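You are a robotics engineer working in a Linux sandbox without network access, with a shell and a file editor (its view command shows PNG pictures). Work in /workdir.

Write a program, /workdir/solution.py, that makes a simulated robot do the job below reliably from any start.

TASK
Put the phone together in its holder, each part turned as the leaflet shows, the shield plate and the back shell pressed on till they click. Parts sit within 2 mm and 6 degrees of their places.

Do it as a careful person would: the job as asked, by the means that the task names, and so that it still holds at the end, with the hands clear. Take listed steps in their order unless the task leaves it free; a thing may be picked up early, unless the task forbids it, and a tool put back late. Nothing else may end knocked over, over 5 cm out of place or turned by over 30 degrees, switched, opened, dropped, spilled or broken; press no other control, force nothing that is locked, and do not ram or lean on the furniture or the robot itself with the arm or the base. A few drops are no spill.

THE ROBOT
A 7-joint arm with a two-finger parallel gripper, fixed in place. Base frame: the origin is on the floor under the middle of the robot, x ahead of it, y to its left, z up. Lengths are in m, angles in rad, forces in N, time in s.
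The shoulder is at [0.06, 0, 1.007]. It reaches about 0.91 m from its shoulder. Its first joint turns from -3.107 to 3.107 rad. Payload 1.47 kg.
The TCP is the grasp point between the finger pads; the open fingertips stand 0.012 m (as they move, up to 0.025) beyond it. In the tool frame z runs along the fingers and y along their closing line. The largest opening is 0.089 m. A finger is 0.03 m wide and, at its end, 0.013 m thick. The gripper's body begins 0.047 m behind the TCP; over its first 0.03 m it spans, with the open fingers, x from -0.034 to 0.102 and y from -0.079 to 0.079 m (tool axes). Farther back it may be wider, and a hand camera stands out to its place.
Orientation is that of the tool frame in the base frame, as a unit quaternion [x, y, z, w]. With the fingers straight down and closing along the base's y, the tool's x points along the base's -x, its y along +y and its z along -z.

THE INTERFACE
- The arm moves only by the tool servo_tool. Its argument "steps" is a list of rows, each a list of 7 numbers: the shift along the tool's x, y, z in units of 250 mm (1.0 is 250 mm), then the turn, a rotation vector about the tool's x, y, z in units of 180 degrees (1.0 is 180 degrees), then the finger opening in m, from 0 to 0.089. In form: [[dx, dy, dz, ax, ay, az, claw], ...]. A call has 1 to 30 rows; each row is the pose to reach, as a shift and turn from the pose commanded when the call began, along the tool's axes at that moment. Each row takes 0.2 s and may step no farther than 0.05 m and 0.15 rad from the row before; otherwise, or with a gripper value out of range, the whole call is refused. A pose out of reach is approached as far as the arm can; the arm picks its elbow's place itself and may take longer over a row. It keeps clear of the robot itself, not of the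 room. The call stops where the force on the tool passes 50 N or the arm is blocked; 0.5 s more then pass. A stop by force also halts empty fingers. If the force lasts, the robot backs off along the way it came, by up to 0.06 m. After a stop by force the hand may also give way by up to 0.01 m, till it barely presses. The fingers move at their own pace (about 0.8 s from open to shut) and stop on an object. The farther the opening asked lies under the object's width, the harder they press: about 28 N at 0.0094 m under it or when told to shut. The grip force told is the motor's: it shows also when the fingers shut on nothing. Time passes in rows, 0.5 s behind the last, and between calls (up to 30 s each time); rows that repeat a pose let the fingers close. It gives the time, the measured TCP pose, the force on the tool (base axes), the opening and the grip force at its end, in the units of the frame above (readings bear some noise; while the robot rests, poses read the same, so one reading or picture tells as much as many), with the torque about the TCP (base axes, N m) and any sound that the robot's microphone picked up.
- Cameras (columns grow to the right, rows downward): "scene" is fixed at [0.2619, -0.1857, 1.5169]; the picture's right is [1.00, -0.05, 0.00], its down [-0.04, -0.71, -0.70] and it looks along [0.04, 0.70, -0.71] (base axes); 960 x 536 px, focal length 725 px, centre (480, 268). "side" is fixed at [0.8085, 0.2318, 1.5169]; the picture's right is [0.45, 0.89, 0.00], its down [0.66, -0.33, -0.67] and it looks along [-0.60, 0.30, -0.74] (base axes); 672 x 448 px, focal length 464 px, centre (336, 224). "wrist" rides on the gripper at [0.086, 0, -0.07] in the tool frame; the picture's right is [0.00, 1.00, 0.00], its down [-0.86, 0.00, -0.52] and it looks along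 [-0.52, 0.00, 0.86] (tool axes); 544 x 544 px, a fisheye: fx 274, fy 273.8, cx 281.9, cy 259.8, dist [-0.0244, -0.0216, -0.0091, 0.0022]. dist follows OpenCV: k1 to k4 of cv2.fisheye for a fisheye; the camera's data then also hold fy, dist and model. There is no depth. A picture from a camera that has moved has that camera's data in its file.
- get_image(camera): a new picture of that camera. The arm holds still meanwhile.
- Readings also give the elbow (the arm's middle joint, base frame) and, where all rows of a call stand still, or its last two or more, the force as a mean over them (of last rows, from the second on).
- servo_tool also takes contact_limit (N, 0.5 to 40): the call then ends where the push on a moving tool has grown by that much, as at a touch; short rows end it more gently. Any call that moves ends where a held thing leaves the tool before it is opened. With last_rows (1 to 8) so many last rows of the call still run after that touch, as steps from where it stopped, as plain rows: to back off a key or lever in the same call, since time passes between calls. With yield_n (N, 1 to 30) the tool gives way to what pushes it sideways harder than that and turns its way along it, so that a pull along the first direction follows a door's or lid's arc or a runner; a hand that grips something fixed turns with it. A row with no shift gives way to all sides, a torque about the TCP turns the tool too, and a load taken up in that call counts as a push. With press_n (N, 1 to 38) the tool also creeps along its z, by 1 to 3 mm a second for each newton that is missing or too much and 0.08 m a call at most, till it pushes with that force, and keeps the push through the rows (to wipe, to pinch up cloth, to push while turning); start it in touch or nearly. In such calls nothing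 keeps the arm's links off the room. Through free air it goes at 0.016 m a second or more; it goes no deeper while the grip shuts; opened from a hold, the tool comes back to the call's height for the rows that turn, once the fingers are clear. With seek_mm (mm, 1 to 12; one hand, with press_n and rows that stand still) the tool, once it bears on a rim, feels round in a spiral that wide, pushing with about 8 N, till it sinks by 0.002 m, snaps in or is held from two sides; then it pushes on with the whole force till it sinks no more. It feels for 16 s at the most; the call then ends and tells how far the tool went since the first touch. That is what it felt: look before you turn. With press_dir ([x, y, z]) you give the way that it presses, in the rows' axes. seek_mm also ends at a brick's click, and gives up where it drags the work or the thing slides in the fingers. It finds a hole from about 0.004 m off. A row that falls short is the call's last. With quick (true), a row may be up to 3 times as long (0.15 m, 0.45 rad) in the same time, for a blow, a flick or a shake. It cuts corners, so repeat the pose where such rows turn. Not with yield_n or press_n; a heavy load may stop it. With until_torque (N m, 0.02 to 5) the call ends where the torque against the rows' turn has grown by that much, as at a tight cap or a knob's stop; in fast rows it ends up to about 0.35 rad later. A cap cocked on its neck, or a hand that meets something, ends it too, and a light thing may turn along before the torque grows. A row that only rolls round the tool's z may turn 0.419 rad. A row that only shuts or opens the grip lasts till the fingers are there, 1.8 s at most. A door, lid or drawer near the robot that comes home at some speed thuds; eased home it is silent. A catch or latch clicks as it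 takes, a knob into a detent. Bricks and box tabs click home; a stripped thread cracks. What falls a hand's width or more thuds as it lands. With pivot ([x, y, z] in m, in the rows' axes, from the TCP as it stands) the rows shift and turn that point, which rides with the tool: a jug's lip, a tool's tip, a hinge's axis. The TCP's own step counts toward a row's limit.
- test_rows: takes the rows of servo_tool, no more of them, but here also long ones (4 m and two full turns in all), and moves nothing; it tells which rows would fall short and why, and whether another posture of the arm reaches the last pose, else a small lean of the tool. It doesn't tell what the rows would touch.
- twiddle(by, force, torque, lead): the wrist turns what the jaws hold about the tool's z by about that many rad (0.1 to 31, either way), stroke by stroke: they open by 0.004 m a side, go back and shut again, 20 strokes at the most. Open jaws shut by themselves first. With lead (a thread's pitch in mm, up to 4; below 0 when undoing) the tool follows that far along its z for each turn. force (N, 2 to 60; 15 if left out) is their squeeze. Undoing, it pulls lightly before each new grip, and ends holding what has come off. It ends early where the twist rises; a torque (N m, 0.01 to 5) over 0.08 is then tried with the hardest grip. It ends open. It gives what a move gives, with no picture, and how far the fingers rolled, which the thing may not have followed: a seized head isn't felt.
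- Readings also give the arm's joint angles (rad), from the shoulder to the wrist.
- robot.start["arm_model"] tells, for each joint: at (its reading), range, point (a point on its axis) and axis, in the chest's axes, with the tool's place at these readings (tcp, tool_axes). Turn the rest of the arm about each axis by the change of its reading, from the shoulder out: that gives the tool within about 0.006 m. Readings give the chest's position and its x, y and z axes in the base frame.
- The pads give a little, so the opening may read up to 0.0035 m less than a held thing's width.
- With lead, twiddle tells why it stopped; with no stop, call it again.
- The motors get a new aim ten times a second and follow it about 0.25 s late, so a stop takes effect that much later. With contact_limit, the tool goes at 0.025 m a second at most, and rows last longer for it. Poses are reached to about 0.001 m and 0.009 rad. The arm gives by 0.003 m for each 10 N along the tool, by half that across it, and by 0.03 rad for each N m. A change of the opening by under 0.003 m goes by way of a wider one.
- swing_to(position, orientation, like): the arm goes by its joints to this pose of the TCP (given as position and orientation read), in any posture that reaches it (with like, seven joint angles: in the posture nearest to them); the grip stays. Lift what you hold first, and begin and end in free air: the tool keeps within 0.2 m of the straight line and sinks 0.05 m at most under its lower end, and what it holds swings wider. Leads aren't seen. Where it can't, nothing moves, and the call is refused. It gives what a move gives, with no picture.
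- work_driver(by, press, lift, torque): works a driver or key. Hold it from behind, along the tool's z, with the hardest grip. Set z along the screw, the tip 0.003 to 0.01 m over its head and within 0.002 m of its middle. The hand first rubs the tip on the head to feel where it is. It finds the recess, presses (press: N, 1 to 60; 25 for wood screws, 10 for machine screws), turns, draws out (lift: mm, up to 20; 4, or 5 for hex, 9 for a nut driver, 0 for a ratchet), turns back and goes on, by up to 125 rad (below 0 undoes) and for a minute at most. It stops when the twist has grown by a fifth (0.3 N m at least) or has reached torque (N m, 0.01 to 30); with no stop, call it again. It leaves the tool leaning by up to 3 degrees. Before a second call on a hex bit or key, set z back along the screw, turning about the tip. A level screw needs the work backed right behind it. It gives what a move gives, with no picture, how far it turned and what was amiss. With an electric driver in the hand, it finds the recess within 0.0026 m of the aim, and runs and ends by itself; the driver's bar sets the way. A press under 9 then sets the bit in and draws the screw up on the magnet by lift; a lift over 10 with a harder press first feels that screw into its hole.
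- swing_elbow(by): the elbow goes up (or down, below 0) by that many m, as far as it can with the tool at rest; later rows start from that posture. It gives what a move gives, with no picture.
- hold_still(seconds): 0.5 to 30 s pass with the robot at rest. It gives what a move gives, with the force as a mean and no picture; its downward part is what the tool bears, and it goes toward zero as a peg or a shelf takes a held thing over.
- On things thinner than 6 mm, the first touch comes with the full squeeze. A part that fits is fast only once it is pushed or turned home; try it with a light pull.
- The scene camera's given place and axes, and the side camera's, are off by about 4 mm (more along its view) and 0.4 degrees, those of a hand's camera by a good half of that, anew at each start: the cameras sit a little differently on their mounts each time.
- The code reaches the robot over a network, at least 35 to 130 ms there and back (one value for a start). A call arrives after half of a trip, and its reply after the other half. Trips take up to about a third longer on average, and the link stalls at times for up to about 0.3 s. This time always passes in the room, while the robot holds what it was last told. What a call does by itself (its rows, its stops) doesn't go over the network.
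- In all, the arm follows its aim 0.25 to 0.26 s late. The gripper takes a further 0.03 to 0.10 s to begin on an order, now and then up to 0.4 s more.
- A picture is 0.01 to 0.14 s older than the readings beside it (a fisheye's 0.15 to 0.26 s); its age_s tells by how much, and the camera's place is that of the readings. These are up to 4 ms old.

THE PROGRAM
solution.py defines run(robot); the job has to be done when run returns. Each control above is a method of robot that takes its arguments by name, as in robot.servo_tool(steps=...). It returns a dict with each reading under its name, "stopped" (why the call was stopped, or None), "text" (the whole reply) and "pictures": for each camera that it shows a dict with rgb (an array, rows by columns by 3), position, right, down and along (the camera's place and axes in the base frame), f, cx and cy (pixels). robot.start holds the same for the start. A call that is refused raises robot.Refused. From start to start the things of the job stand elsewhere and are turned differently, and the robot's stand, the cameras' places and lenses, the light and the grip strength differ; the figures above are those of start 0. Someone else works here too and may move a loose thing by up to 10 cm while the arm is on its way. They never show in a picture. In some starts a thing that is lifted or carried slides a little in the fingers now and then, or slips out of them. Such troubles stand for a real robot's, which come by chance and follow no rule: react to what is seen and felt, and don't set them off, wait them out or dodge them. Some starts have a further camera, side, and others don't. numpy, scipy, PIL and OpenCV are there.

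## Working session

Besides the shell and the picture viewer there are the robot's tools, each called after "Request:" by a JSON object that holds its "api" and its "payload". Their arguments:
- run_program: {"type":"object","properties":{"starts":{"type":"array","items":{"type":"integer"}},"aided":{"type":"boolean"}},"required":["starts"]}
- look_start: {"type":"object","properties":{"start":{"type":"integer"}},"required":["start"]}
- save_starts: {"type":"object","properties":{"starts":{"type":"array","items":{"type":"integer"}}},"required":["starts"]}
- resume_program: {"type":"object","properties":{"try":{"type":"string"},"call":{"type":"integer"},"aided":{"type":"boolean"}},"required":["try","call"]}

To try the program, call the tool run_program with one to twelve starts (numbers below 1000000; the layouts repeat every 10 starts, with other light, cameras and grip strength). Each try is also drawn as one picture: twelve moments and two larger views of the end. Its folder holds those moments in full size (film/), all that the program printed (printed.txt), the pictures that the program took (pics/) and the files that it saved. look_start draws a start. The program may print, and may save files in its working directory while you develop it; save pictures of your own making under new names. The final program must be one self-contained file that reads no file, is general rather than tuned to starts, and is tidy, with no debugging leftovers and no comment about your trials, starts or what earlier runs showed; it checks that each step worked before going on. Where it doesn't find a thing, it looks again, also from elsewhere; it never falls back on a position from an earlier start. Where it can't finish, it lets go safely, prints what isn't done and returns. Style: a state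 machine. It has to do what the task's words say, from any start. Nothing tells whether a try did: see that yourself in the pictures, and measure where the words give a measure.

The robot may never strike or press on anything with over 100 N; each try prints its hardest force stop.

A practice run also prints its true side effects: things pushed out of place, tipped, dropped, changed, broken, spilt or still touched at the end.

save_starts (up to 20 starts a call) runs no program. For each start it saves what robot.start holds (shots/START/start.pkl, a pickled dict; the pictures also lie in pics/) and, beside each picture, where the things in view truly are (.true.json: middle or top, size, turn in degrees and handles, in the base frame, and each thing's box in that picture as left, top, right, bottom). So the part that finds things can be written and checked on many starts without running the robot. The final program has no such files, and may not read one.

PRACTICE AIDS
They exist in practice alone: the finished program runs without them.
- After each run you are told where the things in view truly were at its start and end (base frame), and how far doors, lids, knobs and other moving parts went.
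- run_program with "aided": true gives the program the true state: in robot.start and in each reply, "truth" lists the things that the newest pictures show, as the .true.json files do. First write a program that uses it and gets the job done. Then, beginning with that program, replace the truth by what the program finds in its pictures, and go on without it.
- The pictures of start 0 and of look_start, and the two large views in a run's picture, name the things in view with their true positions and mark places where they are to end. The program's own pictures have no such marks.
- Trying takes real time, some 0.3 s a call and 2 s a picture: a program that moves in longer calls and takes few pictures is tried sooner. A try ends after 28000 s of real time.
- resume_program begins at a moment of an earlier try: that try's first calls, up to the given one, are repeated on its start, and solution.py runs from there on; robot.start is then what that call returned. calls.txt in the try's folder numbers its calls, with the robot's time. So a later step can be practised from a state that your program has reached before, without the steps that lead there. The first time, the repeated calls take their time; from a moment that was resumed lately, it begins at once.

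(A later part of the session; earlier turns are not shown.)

```bash
cd /workdir/dev; cat s3_vis.py s3b_bench.py
```

```text
# ---------------------------------------------------------------------------- pictures

def blur(image, sigma):
    return cv2.GaussianBlur(image, (0, 0), sigma).reshape(image.shape)


def hues(rgb):
    """Log brightness, and log red and log blue against green."""
    logs = np.log(np.maximum(rgb, 0) + 20.0)
    return np.stack([logs.mean(-1), logs[..., 0] - logs[..., 1], logs[..., 2] - logs[..., 1]], -1)


class View:
    """A picture and the pose of its camera. The hand camera's mount error is kept in `mount`."""

    def __init__(self, picture, mount=None, opening=None, gain=1.0):
        self.data = picture
        self.rgb = np.asarray(picture["rgb"], np.float32) * np.float32(gain)
        axes = np.column_stack([picture[k] for k in ("right", "down", "along")])
        self.told = pose(1000 * np.asarray(picture["position"]), Rotation.from_matrix(axes).as_rotvec())
        self.mount = np.eye(4) if mount is None else mount
        self.clear = np.ones(self.rgb.shape[:2], np.float32)
        if opening is not None:
            self._mask_hand(opening)

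    @property
    def camera(self):
        return self.told @ self.mount

    def pixels(self, points):
        """Where points, given in the camera's axes, lie in the picture."""
        data = self.data
        x, y, z = np.moveaxis(points, -1, 0)
        if data.get("model") == "fisheye":
            radius = np.hypot(x, y) + 1e-9
            angle = np.minimum(np.arctan2(radius, z), 1.4)
            scale = angle * np.polyval([*data["dist"][::-1], 1.0], angle ** 2) / radius
        else:
            scale = 1 / np.maximum(z, 1e-3)
        return np.stack([data["cx"] + data["f"] * scale * x,
                         data["cy"] + data.get("fy", data["f"]) * scale * y], -1).astype(np.float32)

    def sample(self, points, smooth=0.0):
        """Colours at a grid of points in the camera's axes, and whether they can be seen."""
        where = self.pixels(points)
        rgb = blur(self.rgb, smooth) if smooth > 0.3 else self.rgb
        return (cv2.remap(rgb, where, None, cv2.INTER_CUBIC, borderMode=cv2.BORDER_REPLICATE),
                (cv2.remap(self.clear, where, None, cv2.INTER_LINEAR) > 0.99) & (points[..., 2] > 0))

    def _mask_hand(self, opening):
        rows, columns = np.indices(self.clear.shape)
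        rows, columns = (rows - self.data["cy"]) / self.data["f"], (columns - self.data["cx"]) / self.data["f"]
        self.clear[(np.hypot(rows, columns) > LENS_CIRCLE) | (rows > PALM_EDGE)] = 0
        from_tool = inverse(HAND_CAMERA @ self.mount)
        for low, high in hand_silhouette(opening):
            grid = np.array(np.meshgrid(*np.linspace(low, high, 5).T)).reshape(3, -1).T
            hull = cv2.convexHull(self.pixels(apply(from_tool, grid)))
            cv2.fillConvexPoly(self.clear, np.round(hull).astype(np.int32), 0)


class Window:
    """A piece of a view as a pinhole camera aimed at a thing would see it."""

    FINE = 3

    def __init__(self, view, shape, placed, margin, step=1.0):
        seen = inverse(view.camera) @ placed
        corners = apply(seen, shape.corners)
        z = unit(sum(map(unit, corners)))
        y = unit(np.cross(z, seen[:3, 0] + 0.09 * seen[:3, 1]))
        self.view, self.aim = view, np.eye(4)
        self.aim[:3, :3] = np.column_stack([np.cross(y, z), y, z])
        self.focal = view.data["f"] / step
        corners = corners @ self.aim[:3, :3]
        flat = self.focal * np.clip(corners[:, :2] / np.maximum(corners[:, 2:], 5.0), -1.3, 1.3)
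        self.pitch = max(corners[:, 2].mean(), 5.0) / self.focal
        border = margin / self.pitch + 3
        self.centre = np.ceil(border - flat.min(0))
        self.size = np.ceil(flat.max(0) + border + self.centre).astype(int)
        x, y = np.meshgrid(*[(np.arange(n) - c) / self.focal for n, c in zip(self.size, self.centre)])
        self.rays = np.stack([x, y, np.ones_like(x)], -1).astype(np.float32)
        self.rgb, self.clear = view.sample(self.rays @ self.aim[:3, :3].T, 0.45 * (step - 1))

    @property
    def camera(self):
        return self.view.camera @ self.aim

    def draw(self, shape, placed, fine=FINE):
        return rasterise(shape, inverse(self.camera) @ placed, self.focal * fine,
                         (self.centre + 0.5) * fine - 0.5, self.size * fine)

    def hide(self, shape, placed, others):
        """Leaves out the pixels where other things stand in front of the shape."""
        own = cv2.dilate(self.draw(shape, placed, 1)[1], np.ones((5, 5), np.uint8))
        for other, where in others:
            near = self.draw(other, where, 1)[1]
            front = (own > 0) & (near > own * 1.004)
            self.clear &= cv2.dilate(front.astype(np.uint8), np.ones((3, 3), np.uint8)) == 0


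class Match:
    """How a shape at a pose compares with a window; each face's colour is taken from the picture."""

    def __init__(self, window, shape, placed):
        width, height = window.size
        fine, count = window.FINE, len(shape.patches) + 1
        patch, near = window.draw(shape, placed)
        seen = np.flatnonzero(np.bincount(patch.ravel(), minlength=count) + (np.arange(count) == 0))
        number = np.zeros(count, np.int64)
        number[seen] = np.arange(len(seen))
        cell = np.arange(width * height).reshape(height, width).repeat(fine, 0).repeat(fine, 1)
        cover = np.bincount((cell * len(seen) + number[patch]).ravel(), minlength=width * height * len(seen))
        cover = blur(cover.reshape(height, width, -1).astype(np.float32) / fine ** 2, 0.9)
        image = blur(window.rgb, 0.55)
        clear = cv2.erode(window.clear.astype(np.uint8), np.ones((3, 3), np.uint8)) > 0

        behind = (clear & (cover[..., 0] > 0.97)).astype(np.float32)[..., None]
        backdrop = ((blur(image * behind, 2.0) + 1e-4 * image) / (blur(behind, 2.0) + 1e-4))
        own = clear & (cover[..., 0] < 0.9)
        shares = cover[own][:, 1:]
        rest = (image - backdrop * cover[..., :1])[own]
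        usual = np.array([COLOURS.get(shape.patches[k - 1][0], COLOURS["black"])[0] for k in seen[1:]], float)
        usual = usual.reshape(-1, 3)
        colours = np.linalg.solve(shares.T @ shares + 0.3 * np.eye(len(usual)), shares.T @ rest + 0.3 * usual)
        colours = np.clip(colours, 0, 290).astype(np.float32)
        area = shares.sum(0) * [shape.patches[k - 1][1] == "top" for k in seen[1:]] + 1e-6
        found, wanted = (hues(c) - np.average(hues(c), 0, area) for c in (colours, usual))
        self.pattern = (area @ (found * wanted).sum(1) + 0.3) / (area @ (wanted ** 2).sum(1) + 0.3)
        drawn = cover[..., 1:] @ colours + backdrop * cover[..., :1]

        near = cv2.dilate(near, np.ones((fine, fine), np.uint8))[fine // 2::fine, fine // 2::fine]
        near = cv2.dilate(np.ascontiguousarray(near), np.ones((5, 5), np.uint8))
        used = clear & (near > 0)
        mask = used.astype(np.float32)[..., None]
        norm = blur(mask, 2.5) + 1e-4

        def detail(values):
            return (values - blur(values * mask, 2.5) / norm) * mask

        slopes = []
        for order in ((1, 0), (0, 1)):
            moving = cv2.Sobel(drawn, -1, *order, ksize=1) - cv2.Sobel(backdrop, -1, *order, ksize=1) * cover[..., :1]
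            slopes.append(detail(moving / 2)[used])
        error, total = detail(image - drawn), detail(image)
        weight = 1 / (1 + blur((error ** 2).sum(-1), 1.0)[used] / 500)
        point = window.rays[used] / near[used, None]
        x, y, _ = window.rays[used].T
        one, zero = np.ones_like(x), np.zeros_like(x)
        flows = [np.column_stack(d) * (window.focal * near[used, None]) for d in ((one, zero, -x), (zero, one, -y))]
        flows = [np.hstack([f, np.cross(point, f)]) for f in flows]
        jacobian = -sum(s[:, :, None] * f[:, None, :] for s, f in zip(slopes, flows)).reshape(-1, 6)
        jacobian = jacobian @ adjoint(inverse(window.camera) @ placed)
        weighted = jacobian.T * np.repeat(weight, 3) / 2000
        self.information = weighted @ jacobian
        self.gradient = weighted @ error[used].ravel()
        self.detail, self.unexplained = (np.sqrt((v[used] ** 2).sum(-1) + 25).astype(float) - 5 for v in (total, error))
        self.detail, self.unexplained = (v.sum() * window.pitch ** 2 for v in (self.detail, self.unexplained))
        self.visible = own.sum() / max((cover[..., 0] < 0.9).sum(), 1)
        self.drawn, self.error, self.weight, self.used = drawn, error, weight, used


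def refine(shape, placed, views, steps=(2.5, 1.0), prior=None, others=(), rounds=8):
    """Moves a pose till the shape matches the views; returns it with the last matches.

    `prior` is a pose and the spread (mm, rad; in its own axes) that is allowed around it.
    """
    matches = []
    for step in steps:
        windows = [Window(view, shape, placed, 2.0 * step + 1, step) for view in views]
        for window in windows:
            if others:
                window.hide(shape, placed, others)
        for _ in range(rounds):
            matches = [Match(window, shape, placed) for window in windows]
            damping = np.diag([0.3] * 3 + [30.0] * 3)
            information = sum(m.information for m in matches) + damping
            gradient = sum(m.gradient for m in matches)
            if prior is not None:
                stiffness = 1 / np.square(prior[1])
                information = information + np.diag(stiffness)
                gradient = gradient + stiffness * twist(inverse(placed) @ prior[0])
            change = 1.3 * np.linalg.solve(information, gradient)
            travel = np.abs(apply(pose(change[:3], change[3:]), shape.corners) - shape.corners).max()
            change *= min(1.0, 1.2 * step / max(travel, 1e-6))
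            placed = placed @ pose(change[:3], change[3:])
            if travel < 0.04 * step ** 2:
                break
    return placed, matches


def misfit(matches):
    """The share of the pictures' detail that the drawn shape leaves unexplained; the worst may be glare."""
    shares = sorted((m.unexplained + 1) / (m.detail + 1e-3) + max(0.0, 0.5 - m.pattern) + (m.visible < 0.15)
                    for m in matches)
    return float(np.mean(shares[:max(1, len(shares) - 1)]))


def calibrate(shape, placed, views, steps=(7.0, 4.0, 2.0, 1.0), rounds=6):
    """Finds a level thing's pose and the hand camera's mount error from views all round it."""
    mount = views[0].mount
    for step in steps:
        windows = [Window(view, shape, placed, 2.0 * step + 2, step) for view in views]
        for _ in range(rounds):
            stiffness = 1 / np.square([50, 50, 50, 1e-4, 1e-4, 1, 3, 3, 3, 0.006, 0.006, 0.006])
            information = np.diag(stiffness)
            gradient = -stiffness * np.concatenate([np.zeros(6), twist(mount)])
            matches = [Match(window, shape, placed) for window in windows]
            for view, match in zip(views, matches):
                chain = np.hstack([np.eye(6), -adjoint(inverse(placed) @ view.camera)])
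                information += chain.T @ match.information @ chain
                gradient += chain.T @ match.gradient
            change = 1.2 * np.linalg.solve(information, gradient)
            placed, mount = placed @ pose(change[:3], change[3:6]), mount @ pose(change[6:9], change[9:])
            for view in views:
                view.mount = mount
            if np.abs(change[[0, 1, 2, 6, 7, 8]]).max() < 0.03 * step:
                break
    return placed, mount, matches


# ---------------------------------------------------------------------------- finding the bench

def from_above(view, centre, half, pitch):
    """Colours of a level square in rows along y, and where the view shows it."""
    axis = np.arange(-int(half / pitch), int(half / pitch) + 1) * pitch
    points = np.stack([*np.meshgrid(axis, axis), np.zeros((len(axis),) * 2)], -1) + centre
    return view.sample(apply(inverse(view.camera), points))


def mat_map(view, centre, half, pitch):
    """1 where a level square has the mat's colour, -1 where it has another, 0 where it is unseen."""
    rgb, clear = from_above(view, centre, half, pitch)
    _, red, blue = np.moveaxis(hues(rgb), -1, 0)
    return np.where((red < -0.35) & (blue > -0.05) & (blue < 0.42), 1, -1).astype(np.float32) * clear


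def find_rectangle(signs, centre, half, pitch, size, border):
    """The best place for a rectangle that is 1 inside and -1 round about, and its score up to 1."""
    reach = np.ceil((np.hypot(*size) / 2 + border) / pitch)
    x, y = np.meshgrid(*[np.arange(-reach, reach + 1) * pitch] * 2)
    best = (-1.0, None)
    for yaw in np.arange(0, 180, 3.0):
        along, across = apply(turn("z", -yaw), np.stack([x, y, 0 * x], -1))[..., :2].transpose(2, 0, 1)
        outside = np.maximum(np.abs(along) - size[0] / 2, np.abs(across) - size[1] / 2)
        inner, outer = (outside < 0) & (outside > -1.5 * border), (outside > 0) & (outside < border)
        kernel = (inner / inner.sum() - outer / outer.sum()).astype(np.float32) / 2
        _, score, _, (column, row) = cv2.minMaxLoc(cv2.filter2D(signs, -1, kernel, borderType=cv2.BORDER_CONSTANT))
        if score > best[0]:
            best = score, pose(centre + [column * pitch - half, row * pitch - half, 0]) @ turn("z", yaw)
    return best


def find_mat(views):
    """The mat lies at the height where the views agree on it. Returns its pose or None."""
    def agreement(height):
        maps = np.array([mat_map(view, height * UP, 1000, 10) for view in views])
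        votes, against = (maps > 0).sum(0), (maps < 0).sum(0)
        return (votes > 1).sum() / (((votes > 0) & (votes + against > 1)).sum() + 100)

    centre = max(np.arange(500, 1000, 5), key=agreement) * UP
    signs = np.sign(sum(mat_map(view, centre, 1000, 8) for view in views) + 0.5 * np.max(
        [mat_map(view, centre, 1000, 8) > 0 for view in views], 0)).astype(np.float32)
    score, mat = find_rectangle(signs, centre, 1000, 8, MAT_SIZE, 25)
    return mat if score > 0.4 else None


def find_plates(views, mat):
    """Rough poses of the holder and the trays by their sizes; those not seen are left out."""
    centre = mat[:3, 3]
    signs = -np.sign(sum(mat_map(view, centre, 420, 3) for view in views))
    found = {size: find_rectangle(signs, centre, 420, 3, size, 12) for size in (HOLDER_SIZE, *TRAYS)}
    return {size: where for size, (score, where) in found.items() if score > 0.6}


def tray_shape(size, stands=()):
    return Shape([block("tray", 0, 0, *size, 0, TRAY_HEIGHT, 6),
                  *[block("tray", *stand, TRAY_HEIGHT, STAND_HEIGHT) for stand in stands]])


class Bench:
    """Where the frame, the trays and the parts are. A part whose place is unknown is not in `parts`."""

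    def __init__(self, mat, frame):
        self.frame = frame
        self.level = frame[2, 3] - FRAME_HEIGHT
        self.mat = pose([*mat[:2, 3], self.level]) @ turn("z", heading(mat))
        self.trays, self.stands, self.parts = {}, {}, {}

    def add_tray(self, size, rough, views):
        facing = heading(self.frame) + wrap(2 * (heading(rough) - heading(self.frame))) / 2
        rough = pose([*rough[:2, 3], self.level]) @ turn("z", facing)
        tray, _ = refine(tray_shape(size), rough, views, (6, 2.5), (rough, [10, 10, 0.01, 1e-4, 1e-4, 0.1]), rounds=5)
        self.trays[size] = tray_shape(size, TRAYS[size].values()), tray
        self.stands.update({name: tray @ shift(x, y, STAND_HEIGHT) for name, (x, y, _, _) in TRAYS[size].items()})

    def seat(self, name):
        return self.frame @ shift(*SEATS[name])

    def in_frame(self, placed):
        x, y, z = apply(inverse(self.frame), placed[:3, 3])
        return abs(x) < FRAME.high[0] and abs(y) < FRAME.high[1] and z > -2

    def things(self, without=None):
        """Shapes and poses of all that is known to be on the mat."""
        return [(HOLDER, self.frame @ shift(z=-FRAME_HEIGHT)), (FRAME, self.frame), *self.trays.values(),
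                *[(SHAPES[name], where) for name, where in self.parts.items() if name != without]]


class Relief:
    """The heights of all that is known on the bench, in a square about a centre."""

    def __init__(self, bench, centre, half, without=None, pitch=0.5):
        self.centre, self.pitch, self.count = np.array([*centre[:2], 0.0]), pitch, int(half / pitch)
        self.heights = np.full((2 * self.count + 1,) * 2, bench.level, np.float32)
        for shape, where in bench.things(without):
            local = pose(-self.centre - bench.level * UP) @ where
            if np.linalg.norm(local[:2, 3]) < 1.42 * half + np.linalg.norm(shape.size) / 2:
                self.heights = np.maximum(self.heights, draw_flat(shape, local, half, pitch)[1] + bench.level)
        self.grown = {0: self.heights}

    @property
    def points(self):
        axis = np.arange(-self.count, self.count + 1) * self.pitch
        return np.stack([*np.meshgrid(axis, axis), self.heights], -1) + self.centre

    def at(self, points, margin=0):
        """The greatest height within a margin of each point; the least, if the margin is below 0."""
        if margin not in self.grown:
            round_about = cv2.getStructuringElement(cv2.MORPH_ELLIPSE, (2 * round(abs(margin) / self.pitch) + 1,) * 2)
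            self.grown[margin] = (cv2.dilate if margin > 0 else cv2.erode)(self.heights, round_about)
        cells = np.clip((points - self.centre)[..., :2] / self.pitch + self.count + 0.5, 0, 2 * self.count).astype(int)
        return self.grown[margin][cells[..., 1], cells[..., 0]]
```

```bash
cd /workdir/dev; cat s3c_parts.py s7_dev.py x8.py
```

```text
# ---------------------------------------------------------------------------- finding parts

UPRIGHT = [np.eye(4)] * 4 + [turn(axis, a) for axis in "xy" for a in (-30, 30)]
OVERTURNED = [turn(axis, a) for axis in "xy" for a in (-80, 80)] + [turn("x", 180)] * 2


def usual_hues(material):
    return hues(np.array(COLOURS[material][0], float))


def likelihood(colours, material):
    """How densely a material gives these colours, with a floor for glare and the unforeseen."""
    middle = usual_hues(material)
    spread = np.array([COLOURS[material][1], *[0.04 + 0.17 * np.hypot(*middle[1:])] * 2])
    distance = (((colours - middle) / spread).astype(np.float32) ** 2).sum(-1)
    return np.exp(-0.5 * distance) / np.float32(15.75 * spread.prod()) + 2.0


def material_of(patch):
    material, side = patch
    if material == "tray" and side != "top":
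        return "shade"
    return material if material in COLOURS else "floor" if "floor" in material else "black"


@functools.cache
def skin(shape):
    """Points spread over a shape's outside, about its middle: their places, normals and materials."""
    pitch = np.sqrt(shape.size[0] * shape.size[1]) / 13
    points, normals, materials = [], [], []
    for side in [turn("x", a) for a in (0, 90, 180, 270)] + [turn("y", a) for a in (90, 270)]:
        patch, height = draw_flat(shape, side @ pose(-shape.middle), shape.size.max() / 2 + pitch, pitch)
        row, column = np.nonzero(patch)
        flat = (np.column_stack([column, row]) - len(patch) // 2) * pitch
        points.extend(apply(inverse(side), np.column_stack([flat, height[row, column]])))
        normals.extend([side[2, :3]] * len(row))
        materials.extend(shape.patches[k - 1][0] for k in patch[row, column])
    return np.array(points, np.float32), np.array(normals, np.float32), np.array(materials)


class Overlook:
    """A level square of a view, with the odds that each pixel shows a material and not the known scene."""

    def __init__(self, view, bench, name, centre, half, pitch):
        self.eye = view.camera[:3, 3]
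        self.focal = (self.eye[2] - centre[2]) / pitch
        self.centre = (self.eye - centre)[:2] / pitch + int(half / pitch)
        rgb, clear = from_above(view, centre, half, pitch)
        colours, names = hues(rgb), list(COLOURS)
        known, self.near = np.full(clear.shape, -1), np.zeros(clear.shape, np.float32)
        corners = apply(bench.mat, np.pad(rounded(-0.5, 0.5, -0.5, 0.5) * MAT_SIZE, ((0, 0), (0, 1))))
        outline = np.round((corners - centre)[:, :2] / pitch + int(half / pitch)).astype(np.int32)
        known[cv2.fillConvexPoly(np.zeros(clear.shape, np.uint8), outline, 1) > 0] = names.index("mat")
        for shape, where in bench.things(name):
            seen = np.diag([1.0, 1.0, -1.0, 1.0]) @ pose(-self.eye) @ where
            patch, near = rasterise(shape, seen, self.focal, self.centre, clear.shape)
            numbers = np.array([0] + [names.index(material_of(p)) for p in shape.patches])
            known, self.near = np.where(near > self.near, numbers[patch], known), np.maximum(near, self.near)
        clear &= known >= 0
        usual = np.full(clear.shape, 2.0, np.float32)
        for number in np.unique(known[clear]):
            there = cv2.dilate((known == number).astype(np.uint8), np.ones((3, 3), np.uint8)) > 0
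            usual[there] = np.maximum(usual[there], likelihood(colours[there], names[number]))

        _, normals, materials = skin(SHAPES[name])
        average = (np.mean([usual_hues(m) for m in materials[normals[:, 2] > 0.5]], 0) + usual_hues("tray")) / 2
        mask = clear.astype(np.float32)[..., None]
        wide = 0.25 * np.sqrt(SHAPES[name].size[:2].prod()) / pitch
        contrast = colours - blur(colours * mask, wide) / (blur(mask, wide) + 1e-3)
        strange = np.clip(12 / np.sqrt(usual), 1.0, 6.0)
        self.odds = np.array([clear * (np.clip(np.log(likelihood(colours, m) / usual), -2.5, 1.5)
                                       + np.clip(2.5 * strange * (contrast @ (usual_hues(m) - average)), -3, 3))
                              for m in np.unique(materials)], np.float32)
        self.odds[:, [0, -1]] = self.odds[:, :, [0, -1]] = 0

    def cells(self, offsets):
        """Row and column of points that are given from the eye, and whether nothing known hides them."""
        depth = np.maximum(-offsets[..., 2:], 5.0)
        cells = np.clip(self.focal * offsets[..., :2] / depth + self.centre + 0.5, 0, len(self.near) - 1).astype(int)
        row, column = cells[..., 1], cells[..., 0]
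        return row, column, (depth[..., 0] - 1.0) * self.near[row, column] < 1


class Search:
    """Makes guesses at a part's pose from its colours, leaving out what known things account for."""

    def __init__(self, bench, name, views, centre, half):
        self.shape = SHAPES[name]
        self.points, self.normals, materials = skin(self.shape)
        self.material = np.unique(materials, return_inverse=True)[1]
        centre = np.array([*centre[:2], bench.level + 8])
        room, pitch = half + self.shape.size.max() / 2 + 25, 0.55 + self.shape.size.max() / 150
        self.overlooks = [Overlook(view, bench, name, centre, room, pitch) for view in views]
        self.places = Relief(bench, centre, half, name, 2.0).points.reshape(-1, 3) + self.shape.size[2] * UP
        self.spread = 0.22 * np.sqrt(self.shape.size[:2].prod()) / pitch
        self.level = bench.level

    def score(self, turns, middles):
        """Mean odds over the part's face and the views, for each of these attitudes and places."""
        total = np.zeros(len(turns))
        turned = self.points @ turns.transpose(0, 2, 1).astype(np.float32)
        for overlook in self.overlooks:
            offsets = (middles - overlook.eye).astype(np.float32)
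            toward = -np.einsum("nij,ni->nj", turns, offsets) / np.linalg.norm(offsets, axis=1, keepdims=True)
            facing = toward @ self.normals.T
            which, point = np.nonzero(facing > 0.05)
            row, column, free = overlook.cells(turned[which, point] + offsets[which])
            odds = np.where(free, overlook.odds[self.material[point], row, column], -0.3)
            total += np.bincount(which, odds * facing[which, point], len(turns))
        return total / (len(self.overlooks) * (self.normals[:, 2] > 0.5).sum())

    def support(self, placed):
        return self.score(placed[None, :3, :3], apply(placed, self.shape.middle)[None])[0]

    def seeds(self, count):
        """Places, apart from each other, that have all of the part's colours round them."""
        shares = np.sqrt(np.bincount(self.material, self.normals[:, 2] + 1.2))
        votes = 0
        for overlook in self.overlooks:
            cells = overlook.cells(self.places - overlook.eye)[:2]
            for share, odds in zip(shares, overlook.odds):
                votes = votes + share * np.sqrt(blur(np.maximum(odds - 1, 0), self.spread)[cells] + 1e-6)
        chosen = []
        for _ in range(count):
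            chosen.append(self.places[np.argmax(votes)])
            votes[np.linalg.norm((self.places - chosen[-1])[:, :2], axis=1) < 0.5 * self.shape.size.max() + 6] = -1
        return chosen

    def guesses(self, seed, attitudes, level=False):
        """Lets many guesses wander uphill from a seed, dropping the worse; returns a few unlike ones."""
        free = 0.0 if level else 1.0
        dice = np.random.default_rng(0)
        turns = np.array([(turn("z", yaw + 5 * k) @ attitude)[:3, :3]
                          for k, attitude in enumerate(attitudes) for yaw in range(0, 360, 20)])
        middles, scores = np.tile(seed, (len(turns), 1)), np.full(len(turns), -np.inf)
        size = 1.2 + self.shape.size.max() / 14
        for keep, tries, stride in ((70, 8, 1), (36, 10, 0.7), (20, 16, 0.5), (12, 24, 0.35), (10, 30, 0.2)):
            count = len(turns) * tries
            wobble = Rotation.from_rotvec(dice.normal(0, 0.16 * stride, (count, 3)) * [free, free, 1]).as_matrix()
            new_turns = wobble @ np.repeat(turns, tries, 0)
            new_middles = np.repeat(middles, tries, 0) + dice.normal(0, stride, (count, 3)) * [size, size, 3 * free]
            lowest = self.level + 0.4 * np.abs(new_turns[:, 2]) @ self.shape.size
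            new_middles[:, 2] = np.maximum(new_middles[:, 2], lowest)
            new_scores = self.score(new_turns, new_middles)
            best = new_scores.reshape(-1, tries).argmax(1) + tries * np.arange(len(turns))
            better = new_scores[best] > scores
            for old, new in ((turns, new_turns), (middles, new_middles), (scores, new_scores)):
                old[better] = new[best[better]]
            order = np.argsort(-scores)[:keep]
            turns, middles, scores = turns[order], middles[order], scores[order]
        unlike = [k for k in range(len(turns)) if all(np.trace(turns[j].T @ turns[k]) < 2.7 for j in range(k))]
        return [(scores[k], pose(middles[k], Rotation.from_matrix(turns[k]).as_rotvec()) @ pose(-self.shape.middle))
                for k in unlike[:3]]


def half_turned(name, placed, axis="z"):
    middle = pose(SHAPES[name].middle)
    return placed @ middle @ turn(axis, 180) @ inverse(middle)


def bottom(name, placed):
    return apply(placed, SHAPES[name].corners)[:, 2].min()


def fit(bench, name, guess, views, spread=None, coarse=True):
    """Refines a guess at a part's pose, within a spread if one is given; returns the pose and its misfit."""
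    shape = SHAPES[name]
    step = 1.5 if shape.size.max() > 50 else 1.0
    others = [(other, where) for other, where in bench.things(name)
              if np.linalg.norm((where - guess)[:3, 3]) < (np.linalg.norm(other.size) + shape.size.max()) / 2 + 20]
    placed, matches = refine(shape, guess, views, (2 * step, step) if coarse else (step,),
                             None if spread is None else (guess, spread), others)
    return placed, misfit(matches)


def rests(bench, name, placed):
    """Whether a part at this pose bears on something known, neither sunk in it nor in the air."""
    shape = SHAPES[name]
    points = apply(placed, skin(shape)[0] + shape.middle)
    ground = Relief(bench, apply(placed, shape.middle), shape.size.max() / 2 + 12, name)
    sunk = -np.percentile(points[:, 2] - ground.at(points, -2), 3)
    return sunk < 2 + SHELL_HOLLOW * (name == SHELL) and (points[:, 2] - ground.at(points, 2)).min() < 2.5


def lies_flat(bench, name, placed):
    """The level pose on what is under a part, if the measured pose is about that; else None."""
    shape, overturned = SHAPES[name], lean(placed) > 90
    middle = apply(placed, shape.middle)
    level = pose(middle) @ turn("z", heading(placed)) @ turn("x", 180 * overturned) @ pose(-shape.middle)
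    under = (Relief(bench, middle, shape.size[:2].min() / 4, name).heights.max()
             - (bottom(name, level) if overturned else level[2, 3]))
    rise = shape.size[:2].max() * np.hypot(*placed[:2, 2])
    return shift(z=under) @ level if abs(under) < 2.2 and rise < 2.6 + shape.size.max() / 30 else None


def allowance(placed):
    """A part that stands on its edge shows glaring sides and little of its face, so it fits worse."""
    return 0.15 * (60 < lean(placed) < 120)


def locate(bench, name, views, centre, half, lenient=True):
    """Searches a square for a part, the likely places first. Returns its pose or None."""
    search = Search(bench, name, views, centre, half)
    shape, limit = SHAPES[name], MISFIT_LIMIT[name]

    def guesses():
        if np.abs(bench.stands[name][:2, 3] - centre[:2]).max() < half:
            yield search.guesses(apply(bench.stands[name], shape.middle), UPRIGHT[:4], level=True)[:2]
        for seed in search.seeds(4):
            yield sorted(search.guesses(seed, UPRIGHT) + search.guesses(seed, OVERTURNED), key=lambda g: -g[0])[:3]

    def matches(guess):
        placed, left = fit(bench, name, guess, views)
        good = left < limit + lenient * allowance(placed) and search.support(placed) > 0 and rests(bench, name, placed)
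        return [(left + 0.3 * limit * (lean(placed) > 100), left, placed)] if good else []

    found, tried = [], []
    for group in guesses():
        for score, guess in group:
            if score > 0:
                found += matches(guess)
                tried.append(guess)
        if any(rank < 0.8 * limit and lies_flat(bench, name, placed) is not None for rank, _, placed in found):
            break
    if all(rank > 0.8 * limit for rank, _, _ in found):
        found += [match for guess in tried for match in matches(half_turned(name, guess, "x"))]
    if not found:
        return None
    _, left, placed = min(found, key=lambda entry: entry[0])
    other, other_left = fit(bench, name, half_turned(name, placed), views)
    return other if other_left < 0.95 * left and rests(bench, name, other) else placed


def seat_error(bench, name):
    """How far a part is from its seat: sideways, in degrees of turn, and upward at its highest corner."""
    shape, off = SHAPES[name], inverse(bench.seat(name)) @ bench.parts[name]
    turned = 0.0 if name == MOTOR else wrap(2 * heading(off)) / 2 if name == CAMERA else heading(off)
    rim = skin(shape)[0] + shape.middle
    return np.linalg.norm(apply(off, shape.middle)[:2] - shape.middle[:2]), turned, (apply(off, rim) - rim)[:, 2].max()


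def seated(bench, name):
    sideways, turned, high = seat_error(bench, name)
    if name in CLIPPED:
        return sideways < 1.1 and abs(turned) < 1.0 and high < 2.6
    return name != SIM and sideways < 1.3 and abs(turned) < 3.5 and high < 0.5 + (RIB_HEIGHT - SEATS[name][2]) / 2




# ---- DEV ONLY
import pickle,time,traceback
np.set_printoptions(precision=2,suppress=True,linewidth=170)
WF=pose((283,467,0))@turn('z',-45)
def wp(T): p=apply(inverse(WF),T[:3,3]); return f'({p[0]:.1f},{p[1]:.1f},{p[2]-700:.1f}|{wrap(heading(T)+45):.0f}/{lean(T):.0f})'
def rel(A,B): return twist(inverse(A)@B)*[1,1,1,57.3,57.3,57.3]
LOG=open('log.txt','w'); _print=print; CALLS=[0]; PICS=[0]
def log(*a): _print(*a,file=LOG,flush=True)
def print(*a): log('>>',*a)
_fit,_locate,_plan,_seated=fit,locate,plan_grip,seated; DEPTH=[0]
def fit(bench,name,guess,views,spread=None,coarse=True):
    r=_fit(bench,name,guess,views,spread,coarse)
    if not DEPTH[0]: log('    fit',len(views),wp(r[0]),f'q{r[1]:.2f}',rel(guess,r[0]))
    return r
def locate(bench,name,*a,**k):
    DEPTH[0]+=1; r=_locate(bench,name,*a,**k); DEPTH[0]-=1; log('    locate',name,r if r is None else wp(r)); return r
def plan_grip(bench,name,*a):
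    g=_plan(bench,name,*a)
    log('    plan',g and f'f{wrap(facing_of(g.tool)+45):.0f} t{tilt_of(g.tool):.0f} r{roll_of(g.tool):.0f} a{apply(g.held,SHAPES[name].middle)[0]:.0f} d{g.depth:.1f} o{g.opening-g.width:.0f} > {wp(g.target)}'); return g
def seated(bench,name):
    r=_seated(bench,name)
    if bench.in_frame(bench.parts[name]): log('    SEAT',name,r,np.array(seat_error(bench,name)),rel(bench.seat(name),bench.parts[name]))
    return r
_send,_look,_grip,_settle,_push=Hand.send,Hand.look,Hand.grip,Hand.settle,Hand.push
def send(h,path,**o):
    r=_send(h,path,**o)
    if not r: log('    STOP',h.reading['stopped'] or [l[:200] for l in h.reading['text'].split('\n') if 'reach' in l],wp(h.pose),h.force,np.array(h.reading['joint angles']))
    elif np.abs(h.force).max()>12: log('    FORCE',h.force,wp(h.pose))
    if h.reading.get('heard'): TRACE.append('*'+str(h.reading['heard']).replace('snap','S').replace('pop','P')); log('    heard',h.reading.get('heard'),round(h.tip_height,1),h.force)
    return r
def look(h):
    v=_look(h); PICS[0]+=1; pickle.dump((v.data,v.mount,h.opening,h.gain,h.pose),open(f'v{PICS[0]:03d}.pkl','wb')); return v
def grip(h,claw,rest=1):
    r=_grip(h,claw,rest); log(f'    grip {claw:.1f} -> {h.opening:.1f} {h.reading["grasp_force"]}N tip {h.tip_height:.1f}',h.force); return r
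def settle(h,goal,*a):
    t=h.reading['clock']; r=_settle(h,goal,*a); log('    settle',r,rel(goal,h.pose),h.force,f'{h.reading["clock"]-t:.0f}s'); return r
def push(h,*a):
    r=_push(h,*a); log('    push',r,wp(h.pose),round(h.tip_height,1),h.force); return r
_rub=Hand.rub
def rub(h,*a):
    r=_rub(h,*a); log('    rub',a[0],r,wp(h.pose),round(h.tip_height,1),h.force); return r
Hand.rub=rub
Hand.send,Hand.look,Hand.grip,Hand.settle,Hand.push=send,look,grip,settle,push
class Counting:
    def __init__(s,r): s.r=r; s.start=r.start; s.Refused=r.Refused
    def __getattr__(s,k):
        CALLS[0]+=1; return getattr(s.r,k)
def snapshot(A,state):
    d={k:v for k,v in A.__dict__.items() if k not in('hand','wide_views','bench','grip') and not callable(v)}
    d['bench']=A.bench and {k:({z:t[1] for z,t in v.items()} if k=='trays' else v) for k,v in A.bench.__dict__.items()}
    d['grip']=A.grip and dict(A.grip.__dict__); d['hand']={k:v for k,v in A.hand.__dict__.items() if k not in('robot','reading')}; d['state']=state
    pickle.dump(d,open(f's{CALLS[0]:04d}_{state}.pkl','wb'))
def restore(A,path):
    d=pickle.load(open(path,'rb')); b,g,h,state=[d.pop(k) for k in('bench','grip','hand','state')]; A.__dict__.update(d); A.hand.__dict__.update(h)
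    if b: A.bench=Bench.__new__(Bench); A.bench.__dict__.update(b); A.bench.trays={z:(tray_shape(z,TRAYS[z].values()),t) for z,t in b['trays'].items()}
    A.grip=g and Grip(**g); return getattr(A,state)
TRACE=[]
def traced(A,k):
    f=getattr(Assembly,k)
    def g():
        log(f'{k} {A.name} call {CALLS[0]} pic {PICS[0]+1} t{A.hand.reading["clock"]:.0f}'); snapshot(A,k)
        if k=='next_part': TRACE.append('|'+str(A.name)[:3]+':')
        elif k!='part_done': TRACE.append({'inspect':'i','pick':'p','set_down':'s','lay_in':'l','nudge':'n'}.get(k,'<'+k+'>'))
        return f(A)
    g.__name__=k; return g
RESUME=None
def run(robot):
    robot=Counting(robot)
    if RESUME: robot.start=dict(robot.start,pictures={c:robot.r.get_image(camera=c)['pictures'][c] for c in('scene','wrist')})
    A=Assembly(robot)
    for k in STATES: setattr(A,k,traced(A,k))
    if RESUME: A.find_bench=restore(A,RESUME)
    if 'hook' in globals(): hook(A)
    try: A.run()
    except Exception: _print(traceback.format_exc()[-700:]); log(traceback.format_exc())
    _print(''.join(TRACE),'LEFT' if A.left else 'OK',A.left[:1],f'cpu {time.process_time():.0f}')
STATES=[k for k in 'find_bench calibrate survey next_part inspect search pick back_off lost set_down lay_in press insert push_home part_done finish nudge shove review recover'.split() if hasattr(Assembly,k)]
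import random
SMALL=[CAMERA,MOTOR,SIM]
def hook(A):
    G=globals(); S={'on':True}
    plan,finish,next_part,shove=G['plan_grip'],A.finish,A.next_part,A.shove
    A.left=list(SMALL)
    def plan2(B,n,failed=()):
        if not S['on']: return plan(B,n,failed)
        P=B.parts[n]
        if lean(P)>150: return None
        B.parts[n]=half_turned(n,P,'x'); g=plan(B,n,failed); B.parts[n]=P
        if g: g.held=half_turned(n,g.held,'x'); g.target=half_turned(n,g.target,'x')
        return g
    G['plan_grip']=plan2
    def next2():
        if S['on'] and not A.left:
            S['on']=False; A.left=list(SMALL); A.bench.parts={}; A.visits.clear(); TRACE.append('\n'); S['report']=True; log('======== JOB'); return A.survey
        if S.pop('report',0): TRACE.append(' '.join(n[:3]+':'+(f'{lean(A.bench.parts[n]):.0f}' if n in A.bench.parts else '?') for n in SMALL))
        return next_part()
    def skip():
        if not A.left or A.grip is not None: return finish()
        TRACE.append('<<FAIL>>'); A.left.pop(0); return A.next_part
    def shove2():
        if S['on'] and lean(A.bench.parts[A.name])>150: A.left.pop(0); return A.next_part
        return shove()
    for k,f in(('next_part',next2),('finish',skip),('shove',shove2)): f.__name__=k; setattr(A,k,f)
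    MOST_VISITS['search']=4
```

```bash
cd /workdir/dev; cat eng.py | head -60; cat t_plan.py | head -40; sed -n 242,330p ../runs/048_start163/log.txt | cut -c1-170
```

```text
import pickle,time,sys,json,os
for _f in ['s1_geom.py','s2_models.py','s3_vis.py','s3b_bench.py','s3c_parts.py','s4_arm.py','s5_plan.py']:
    if os.path.exists('/workdir/dev/'+_f): exec(compile(open('/workdir/dev/'+_f).read(),_f,'exec'))
from viz import mont,save,gam,grid
WF=pose((283,467,0))@turn('z',-45)
def lv(s,n,mount=None,run='005'):
    d=pickle.load(open(f'/workdir/runs/{run}_start{s}/{n}.pkl','rb')); v=View(d['pictures']['wrist'],mount,d['read']['grip_width']*1000); v.read=d['read']; return v
def u8(x): return np.clip(x,0,255).astype(np.uint8)
def orth(v,T,x0,x1,y0,y1,res):
    xs=np.arange(x0,x1,res)+res/2; ys=np.arange(y1,y0,-res)-res/2
    P=np.stack([*np.meshgrid(xs,ys),np.zeros((len(ys),len(xs)))],-1)
    return v.sample(apply(inverse(v.camera)@T,P))
def gridmm(im,x0,x1,y0,y1,res,step=5): return grid(im,x0/1e3,x1/1e3,y0/1e3,y1/1e3,res/1e3,step/1e3)
from PIL import Image
import glob
np.set_printoptions(precision=2,suppress=True,linewidth=170)
def lp(f,mount=None,opening=89):
    d=json.load(open(f[:-4]+'.json')); d['rgb']=np.array(Image.open(f).convert('RGB')); return View(d,mount,opening)
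def wt(T): return twist(inverse(WF)@T)*[1,1,1,57.3,57.3,57.3]
def wp(T): p=apply(inverse(WF),T[:3,3]); return f'({p[0]:.1f},{p[1]:.1f},{p[2]-700:.1f}|{wrap(heading(T)+45):.0f}/{lean(T):.0f})'
def lview(run,k):
    d,m,o,g,p=pickle.load(open(f'/workdir/runs/{run}/v{k:03d}.pkl','rb')); v=View(d,m,o,g); v.tool=p; return v
def lsnap(run,call):
    f=sorted(glob.glob(f'/workdir/runs/{run}/s{call:04d}_*.pkl'))[0]; d=pickle.load(open(f,'rb')); b=d['bench']
    B=Bench.__new__(Bench); B.__dict__.update(b); B.trays={z:(tray_shape(z,TRAYS[z].values()),t) for z,t in b['trays'].items()}; return B,d
def rel(A,B): return twist(inverse(A)@B)*[1,1,1,57.3,57.3,57.3]
from eng import *
def show(B,name,failed=()):
    t=time.time(); g=plan_grip(B,name,failed)
    print(name,wp(B.parts[name]),g and f'f{wrap(facing_of(g.tool)+45):.0f} t{tilt_of(g.tool):.0f} r{roll_of(g.tool):.0f} a{apply(g.held,SHAPES[name].middle)[0]:.0f} w{g.width:.0f} d{g.depth:.1f} o{g.opening-g.width:.0f} c{g.cost:.1f}> {wp(g.target)}',f'{time.time()-t:.1f}s'); return g
if __name__=='__main__':
  for s in (110,111,2,113,114,115,6,117,118,119):
    run=f'037_start{s}'; f=sorted(glob.glob(f'/workdir/runs/{run}/s*_next_part.pkl'))[0]; B,d=lsnap(run,int(f.split('/s0')[-1][:3])); print(s)
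    for name in ORDER:
        if name in B.parts:
            if B.parts[name][2,3]<753 or lean(B.parts[name])>1: show(B,name)
            B.parts[name]=B.seat(name)
======== JOB
survey camera block call 666 pic 129 t1290
    locate logic board (-228.6,29.3,49.9|-18/20)
    locate camera block (-183.0,40.0,49.3|180/23)
    locate port board (-249.9,-33.3,53.4|-0/1)
    locate loudspeaker (-176.2,-48.6,49.7|38/35)
    locate coin motor (-174.9,-98.2,52.5|50/49)
    locate sim carrier (-208.7,-84.8,45.6|105/177)
    locate back shell (205.1,61.7,52.9|-0/1)
    locate shield plate (204.9,-32.2,53.4|-0/1)
    locate pouch cell (209.5,-125.2,53.5|-5/0)
next_part camera block call 691 pic 136 t1363
inspect camera block call 691 pic 136 t1363
    fit 3 (-183.0,39.8,49.4|0/23) q0.24 [ 0.12 -0.26  0.07 -1.78  0.01  0.13]
pick camera block call 702 pic 139 t1392
    plan f180 t0 r0 a-0 d12.5 o7 > (-177.6,39.3,53.3|-0/0)
    fit 1 (-183.0,39.7,49.3|0/23) q0.33 [-0.09 -0.05 -0.08  0.02 -0.03  0.04]
    settle True [ 0.43 -0.16  0.09  0.15 -0.22 -0.02] [-0.9  0.9 -0.9] 4s
    grip 3.3 -> 11.6 19.7N tip 745.7 [-0.1  0.8  1. ]
set_down camera block call 715 pic 140 t1412
    settle True [ 0.21  0.06 -0.24 -0.06  0.02  0.07] [-0.6 -1.   1.4] 0s
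    grip 16.6 -> 16.7 0.0N tip 749.0 [-0.3  0.3  0.8]
inspect camera block call 720 pic 140 t1419
    fit 2 (-178.6,38.6,46.9|-12/37) q0.89 [-1.05 -0.79 -6.36 -1.34 37.12 -9.64]
    locate camera block (-134.0,16.0,47.0|-90/138)
pick camera block call 727 pic 142 t1431
    plan f-180 t0 r0 a-6 d6.0 o7 > (-107.1,68.3,41.8|120/0)
    fit 1 (-133.8,16.0,47.2|-90/138) q0.25 [-0.06 -0.03 -0.29  0.08  0.1  -0.01]
    STOP stopped in row 6: the force on the tool changed by as much as was asked; the commanded pose now lies on the row's line, as far along as the tool got (-142.3,17.4
    STOP stopped in row 3: the force on the tool changed by as much as was asked; the commanded pose now lies on the row's line, as far along as the tool got (-142.3,16.9
back_off camera block call 734 pic 143 t1452
    grip 38.8 -> 38.8 0.1N tip 754.9 [-0.1  1.1  0.3]
inspect camera block call 736 pic 143 t1455
    fit 3 (-132.9,16.2,48.4|-90/121) q0.30 [ -0.2    0.2   -1.76 -17.45  -0.43  -0.78]
pick camera block call 747 pic 146 t1472
    plan f-180 t15 r-0 a-6 d8.4 o7 > (-106.1,68.5,41.8|120/0)
    fit 1 (-132.8,16.3,48.5|-89/120) q0.23 [-0.11  0.01 -0.19 -0.13  0.3  -0.02]
    settle False [-0.33 -0.09 -2.19 -0.25 -0.06  0.05] [ 1.9 -2.7  2.7] 6s
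    grip 17.5 -> 17.5 1.1N tip 747.2 [ 0.9 -4.9  4.7]
back_off camera block call 764 pic 147 t1499
    grip 23.5 -> 22.7 0.1N tip 747.4 [ 0.  -1.6  1.1]
inspect camera block call 766 pic 147 t1502
    fit 3 (-133.7,15.1,47.7|-90/131) q0.30 [ 1.13 -0.28  1.   10.89 -0.3   0.41]
pick camera block call 777 pic 150 t1520
    plan f-0 t15 r0 a-8 d5.5 o7 > (-106.8,67.4,41.8|90/0)
    fit 1 (-133.7,15.1,47.7|-90/131) q0.24 [ 0.    0.09  0.01  0.04  0.06 -0.12]
    settle False [ 0.3   0.15 -0.67 -0.08 -0.42  0.07] [1.3 0.8 3.5] 6s
    grip 20.5 -> 20.3 1.2N tip 747.9 [-1.4  0.2  3.8]
back_off camera block call 792 pic 151 t1538
    grip 26.3 -> 26.4 0.1N tip 748.3 [-0.9  1.3  3.5]
inspect camera block call 794 pic 151 t1540
    fit 3 (-133.6,15.1,47.4|-90/131) q0.27 [-0.08 -0.3   0.13 -0.05  2.16  2.96]
pick camera block call 805 pic 154 t1560
    plan f-0 t30 r-3 a-10 d5.4 o7 > (-106.7,67.5,41.8|105/0)
    fit 1 (-133.7,15.1,47.4|-90/131) q0.23 [ 0.01  0.12  0.06 -0.    0.51 -0.64]
    settle False [ 0.47 -0.06 -2.92 -0.1   0.39 -0.41] [1.3 0.  6.4] 6s
    grip 20.5 -> 21.1 1.1N tip 750.4 [1.8 1.8 5.7]
back_off camera block call 822 pic 155 t1585
    grip 27.1 -> 26.8 0.0N tip 750.9 [-0.3  0.3 -0.2]
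inspect camera block call 824 pic 155 t1588
    fit 3 (-133.5,14.2,48.2|-90/128) q0.27 [ 1.01  0.55 -0.52 -3.16 -1.98 -2.96]
pick camera block call 835 pic 158 t1608
    plan f180 t-15 r-0 a-6 d2.5 o7 > (-106.7,69.3,41.8|120/0)
    fit 1 (-132.1,14.2,49.8|-90/127) q0.58 [-0.01  0.41 -2.12 -1.21  0.53  0.1 ]
inspect camera block call 838 pic 159 t1614
    fit 3 (-132.9,13.8,48.6|-89/120) q0.31 [ 0.34 -0.08 -0.71 -8.2  -1.16 -2.99]
pick camera block call 849 pic 162 t1633
    plan f-179 t-10 r-3 a-6 d3.4 o7 > (-106.1,69.0,41.8|120/0)
    fit 1 (-131.9,13.9,49.6|-89/119) q0.63 [-0.07  0.37 -1.35 -0.8   1.24  0.36]
    STOP stopped in row 6: the force on the tool changed by as much as was asked; the commanded pose now lies on the row's line, as far along as the tool got (-146.8,11.5
back_off camera block call 856 pic 163 t1650
    grip 38.1 -> 37.8 0.1N tip 755.9 [ 0.8  0.2 -0.1]
inspect camera block call 858 pic 163 t1653
    fit 3 (-132.3,13.7,49.3|-90/119) q0.26 [ 0.13  0.37 -0.94 -1.13  0.55  2.06]
pick camera block call 869 pic 166 t1670
    plan f-180 t25 r-1 a-8 d8.1 o7 > (-106.8,67.4,41.8|120/0)
    fit 1 (-132.9,13.7,49.2|-90/119) q0.24 [-0.02  0.13  0.58 -0.05  0.19 -0.03]
    STOP stopped in row 6: the force on the tool changed by as much as was asked; the commanded pose now lies on the row's line, as far along as the tool got (-130.6,13.1
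    settle False [ 0.19  0.02 -2.25 -0.04  0.03 -0.  ] [ 0.8 -1.3  4. ] 6s
    grip 17.5 -> 17.7 1.7N tip 748.9 [-0.7 -4.3  6.3]
back_off camera block call 887 pic 167 t1701
    grip 23.7 -> 23.2 0.0N tip 749.0 [-0.6  0.4  0.7]
inspect camera block call 889 pic 167 t1705
    fit 3 (-132.3,15.2,48.5|-90/113) q0.27 [-1.53 -0.72  0.41 -6.05 -0.24 -0.04]
pick camera block call 900 pic 170 t1723
    plan f-0 t0 r1 a8 d8.4 o7 > (-106.9,69.0,41.8|90/0)
    fit 1 (-132.2,15.2,48.5|-91/113) q0.39 [ 0.01 -0.09 -0.12 -0.02 -0.28  0.39]
    STOP stopped in row 6: the force on the tool changed by as much as was asked; the commanded pose now lies on the row's line, as far along as the tool got (-143.4,14.7
    STOP stopped in row 2: the force on the tool changed by as much as was asked; the commanded pose now lies on the row's line, as far along as the tool got (-144.0,14.1
```

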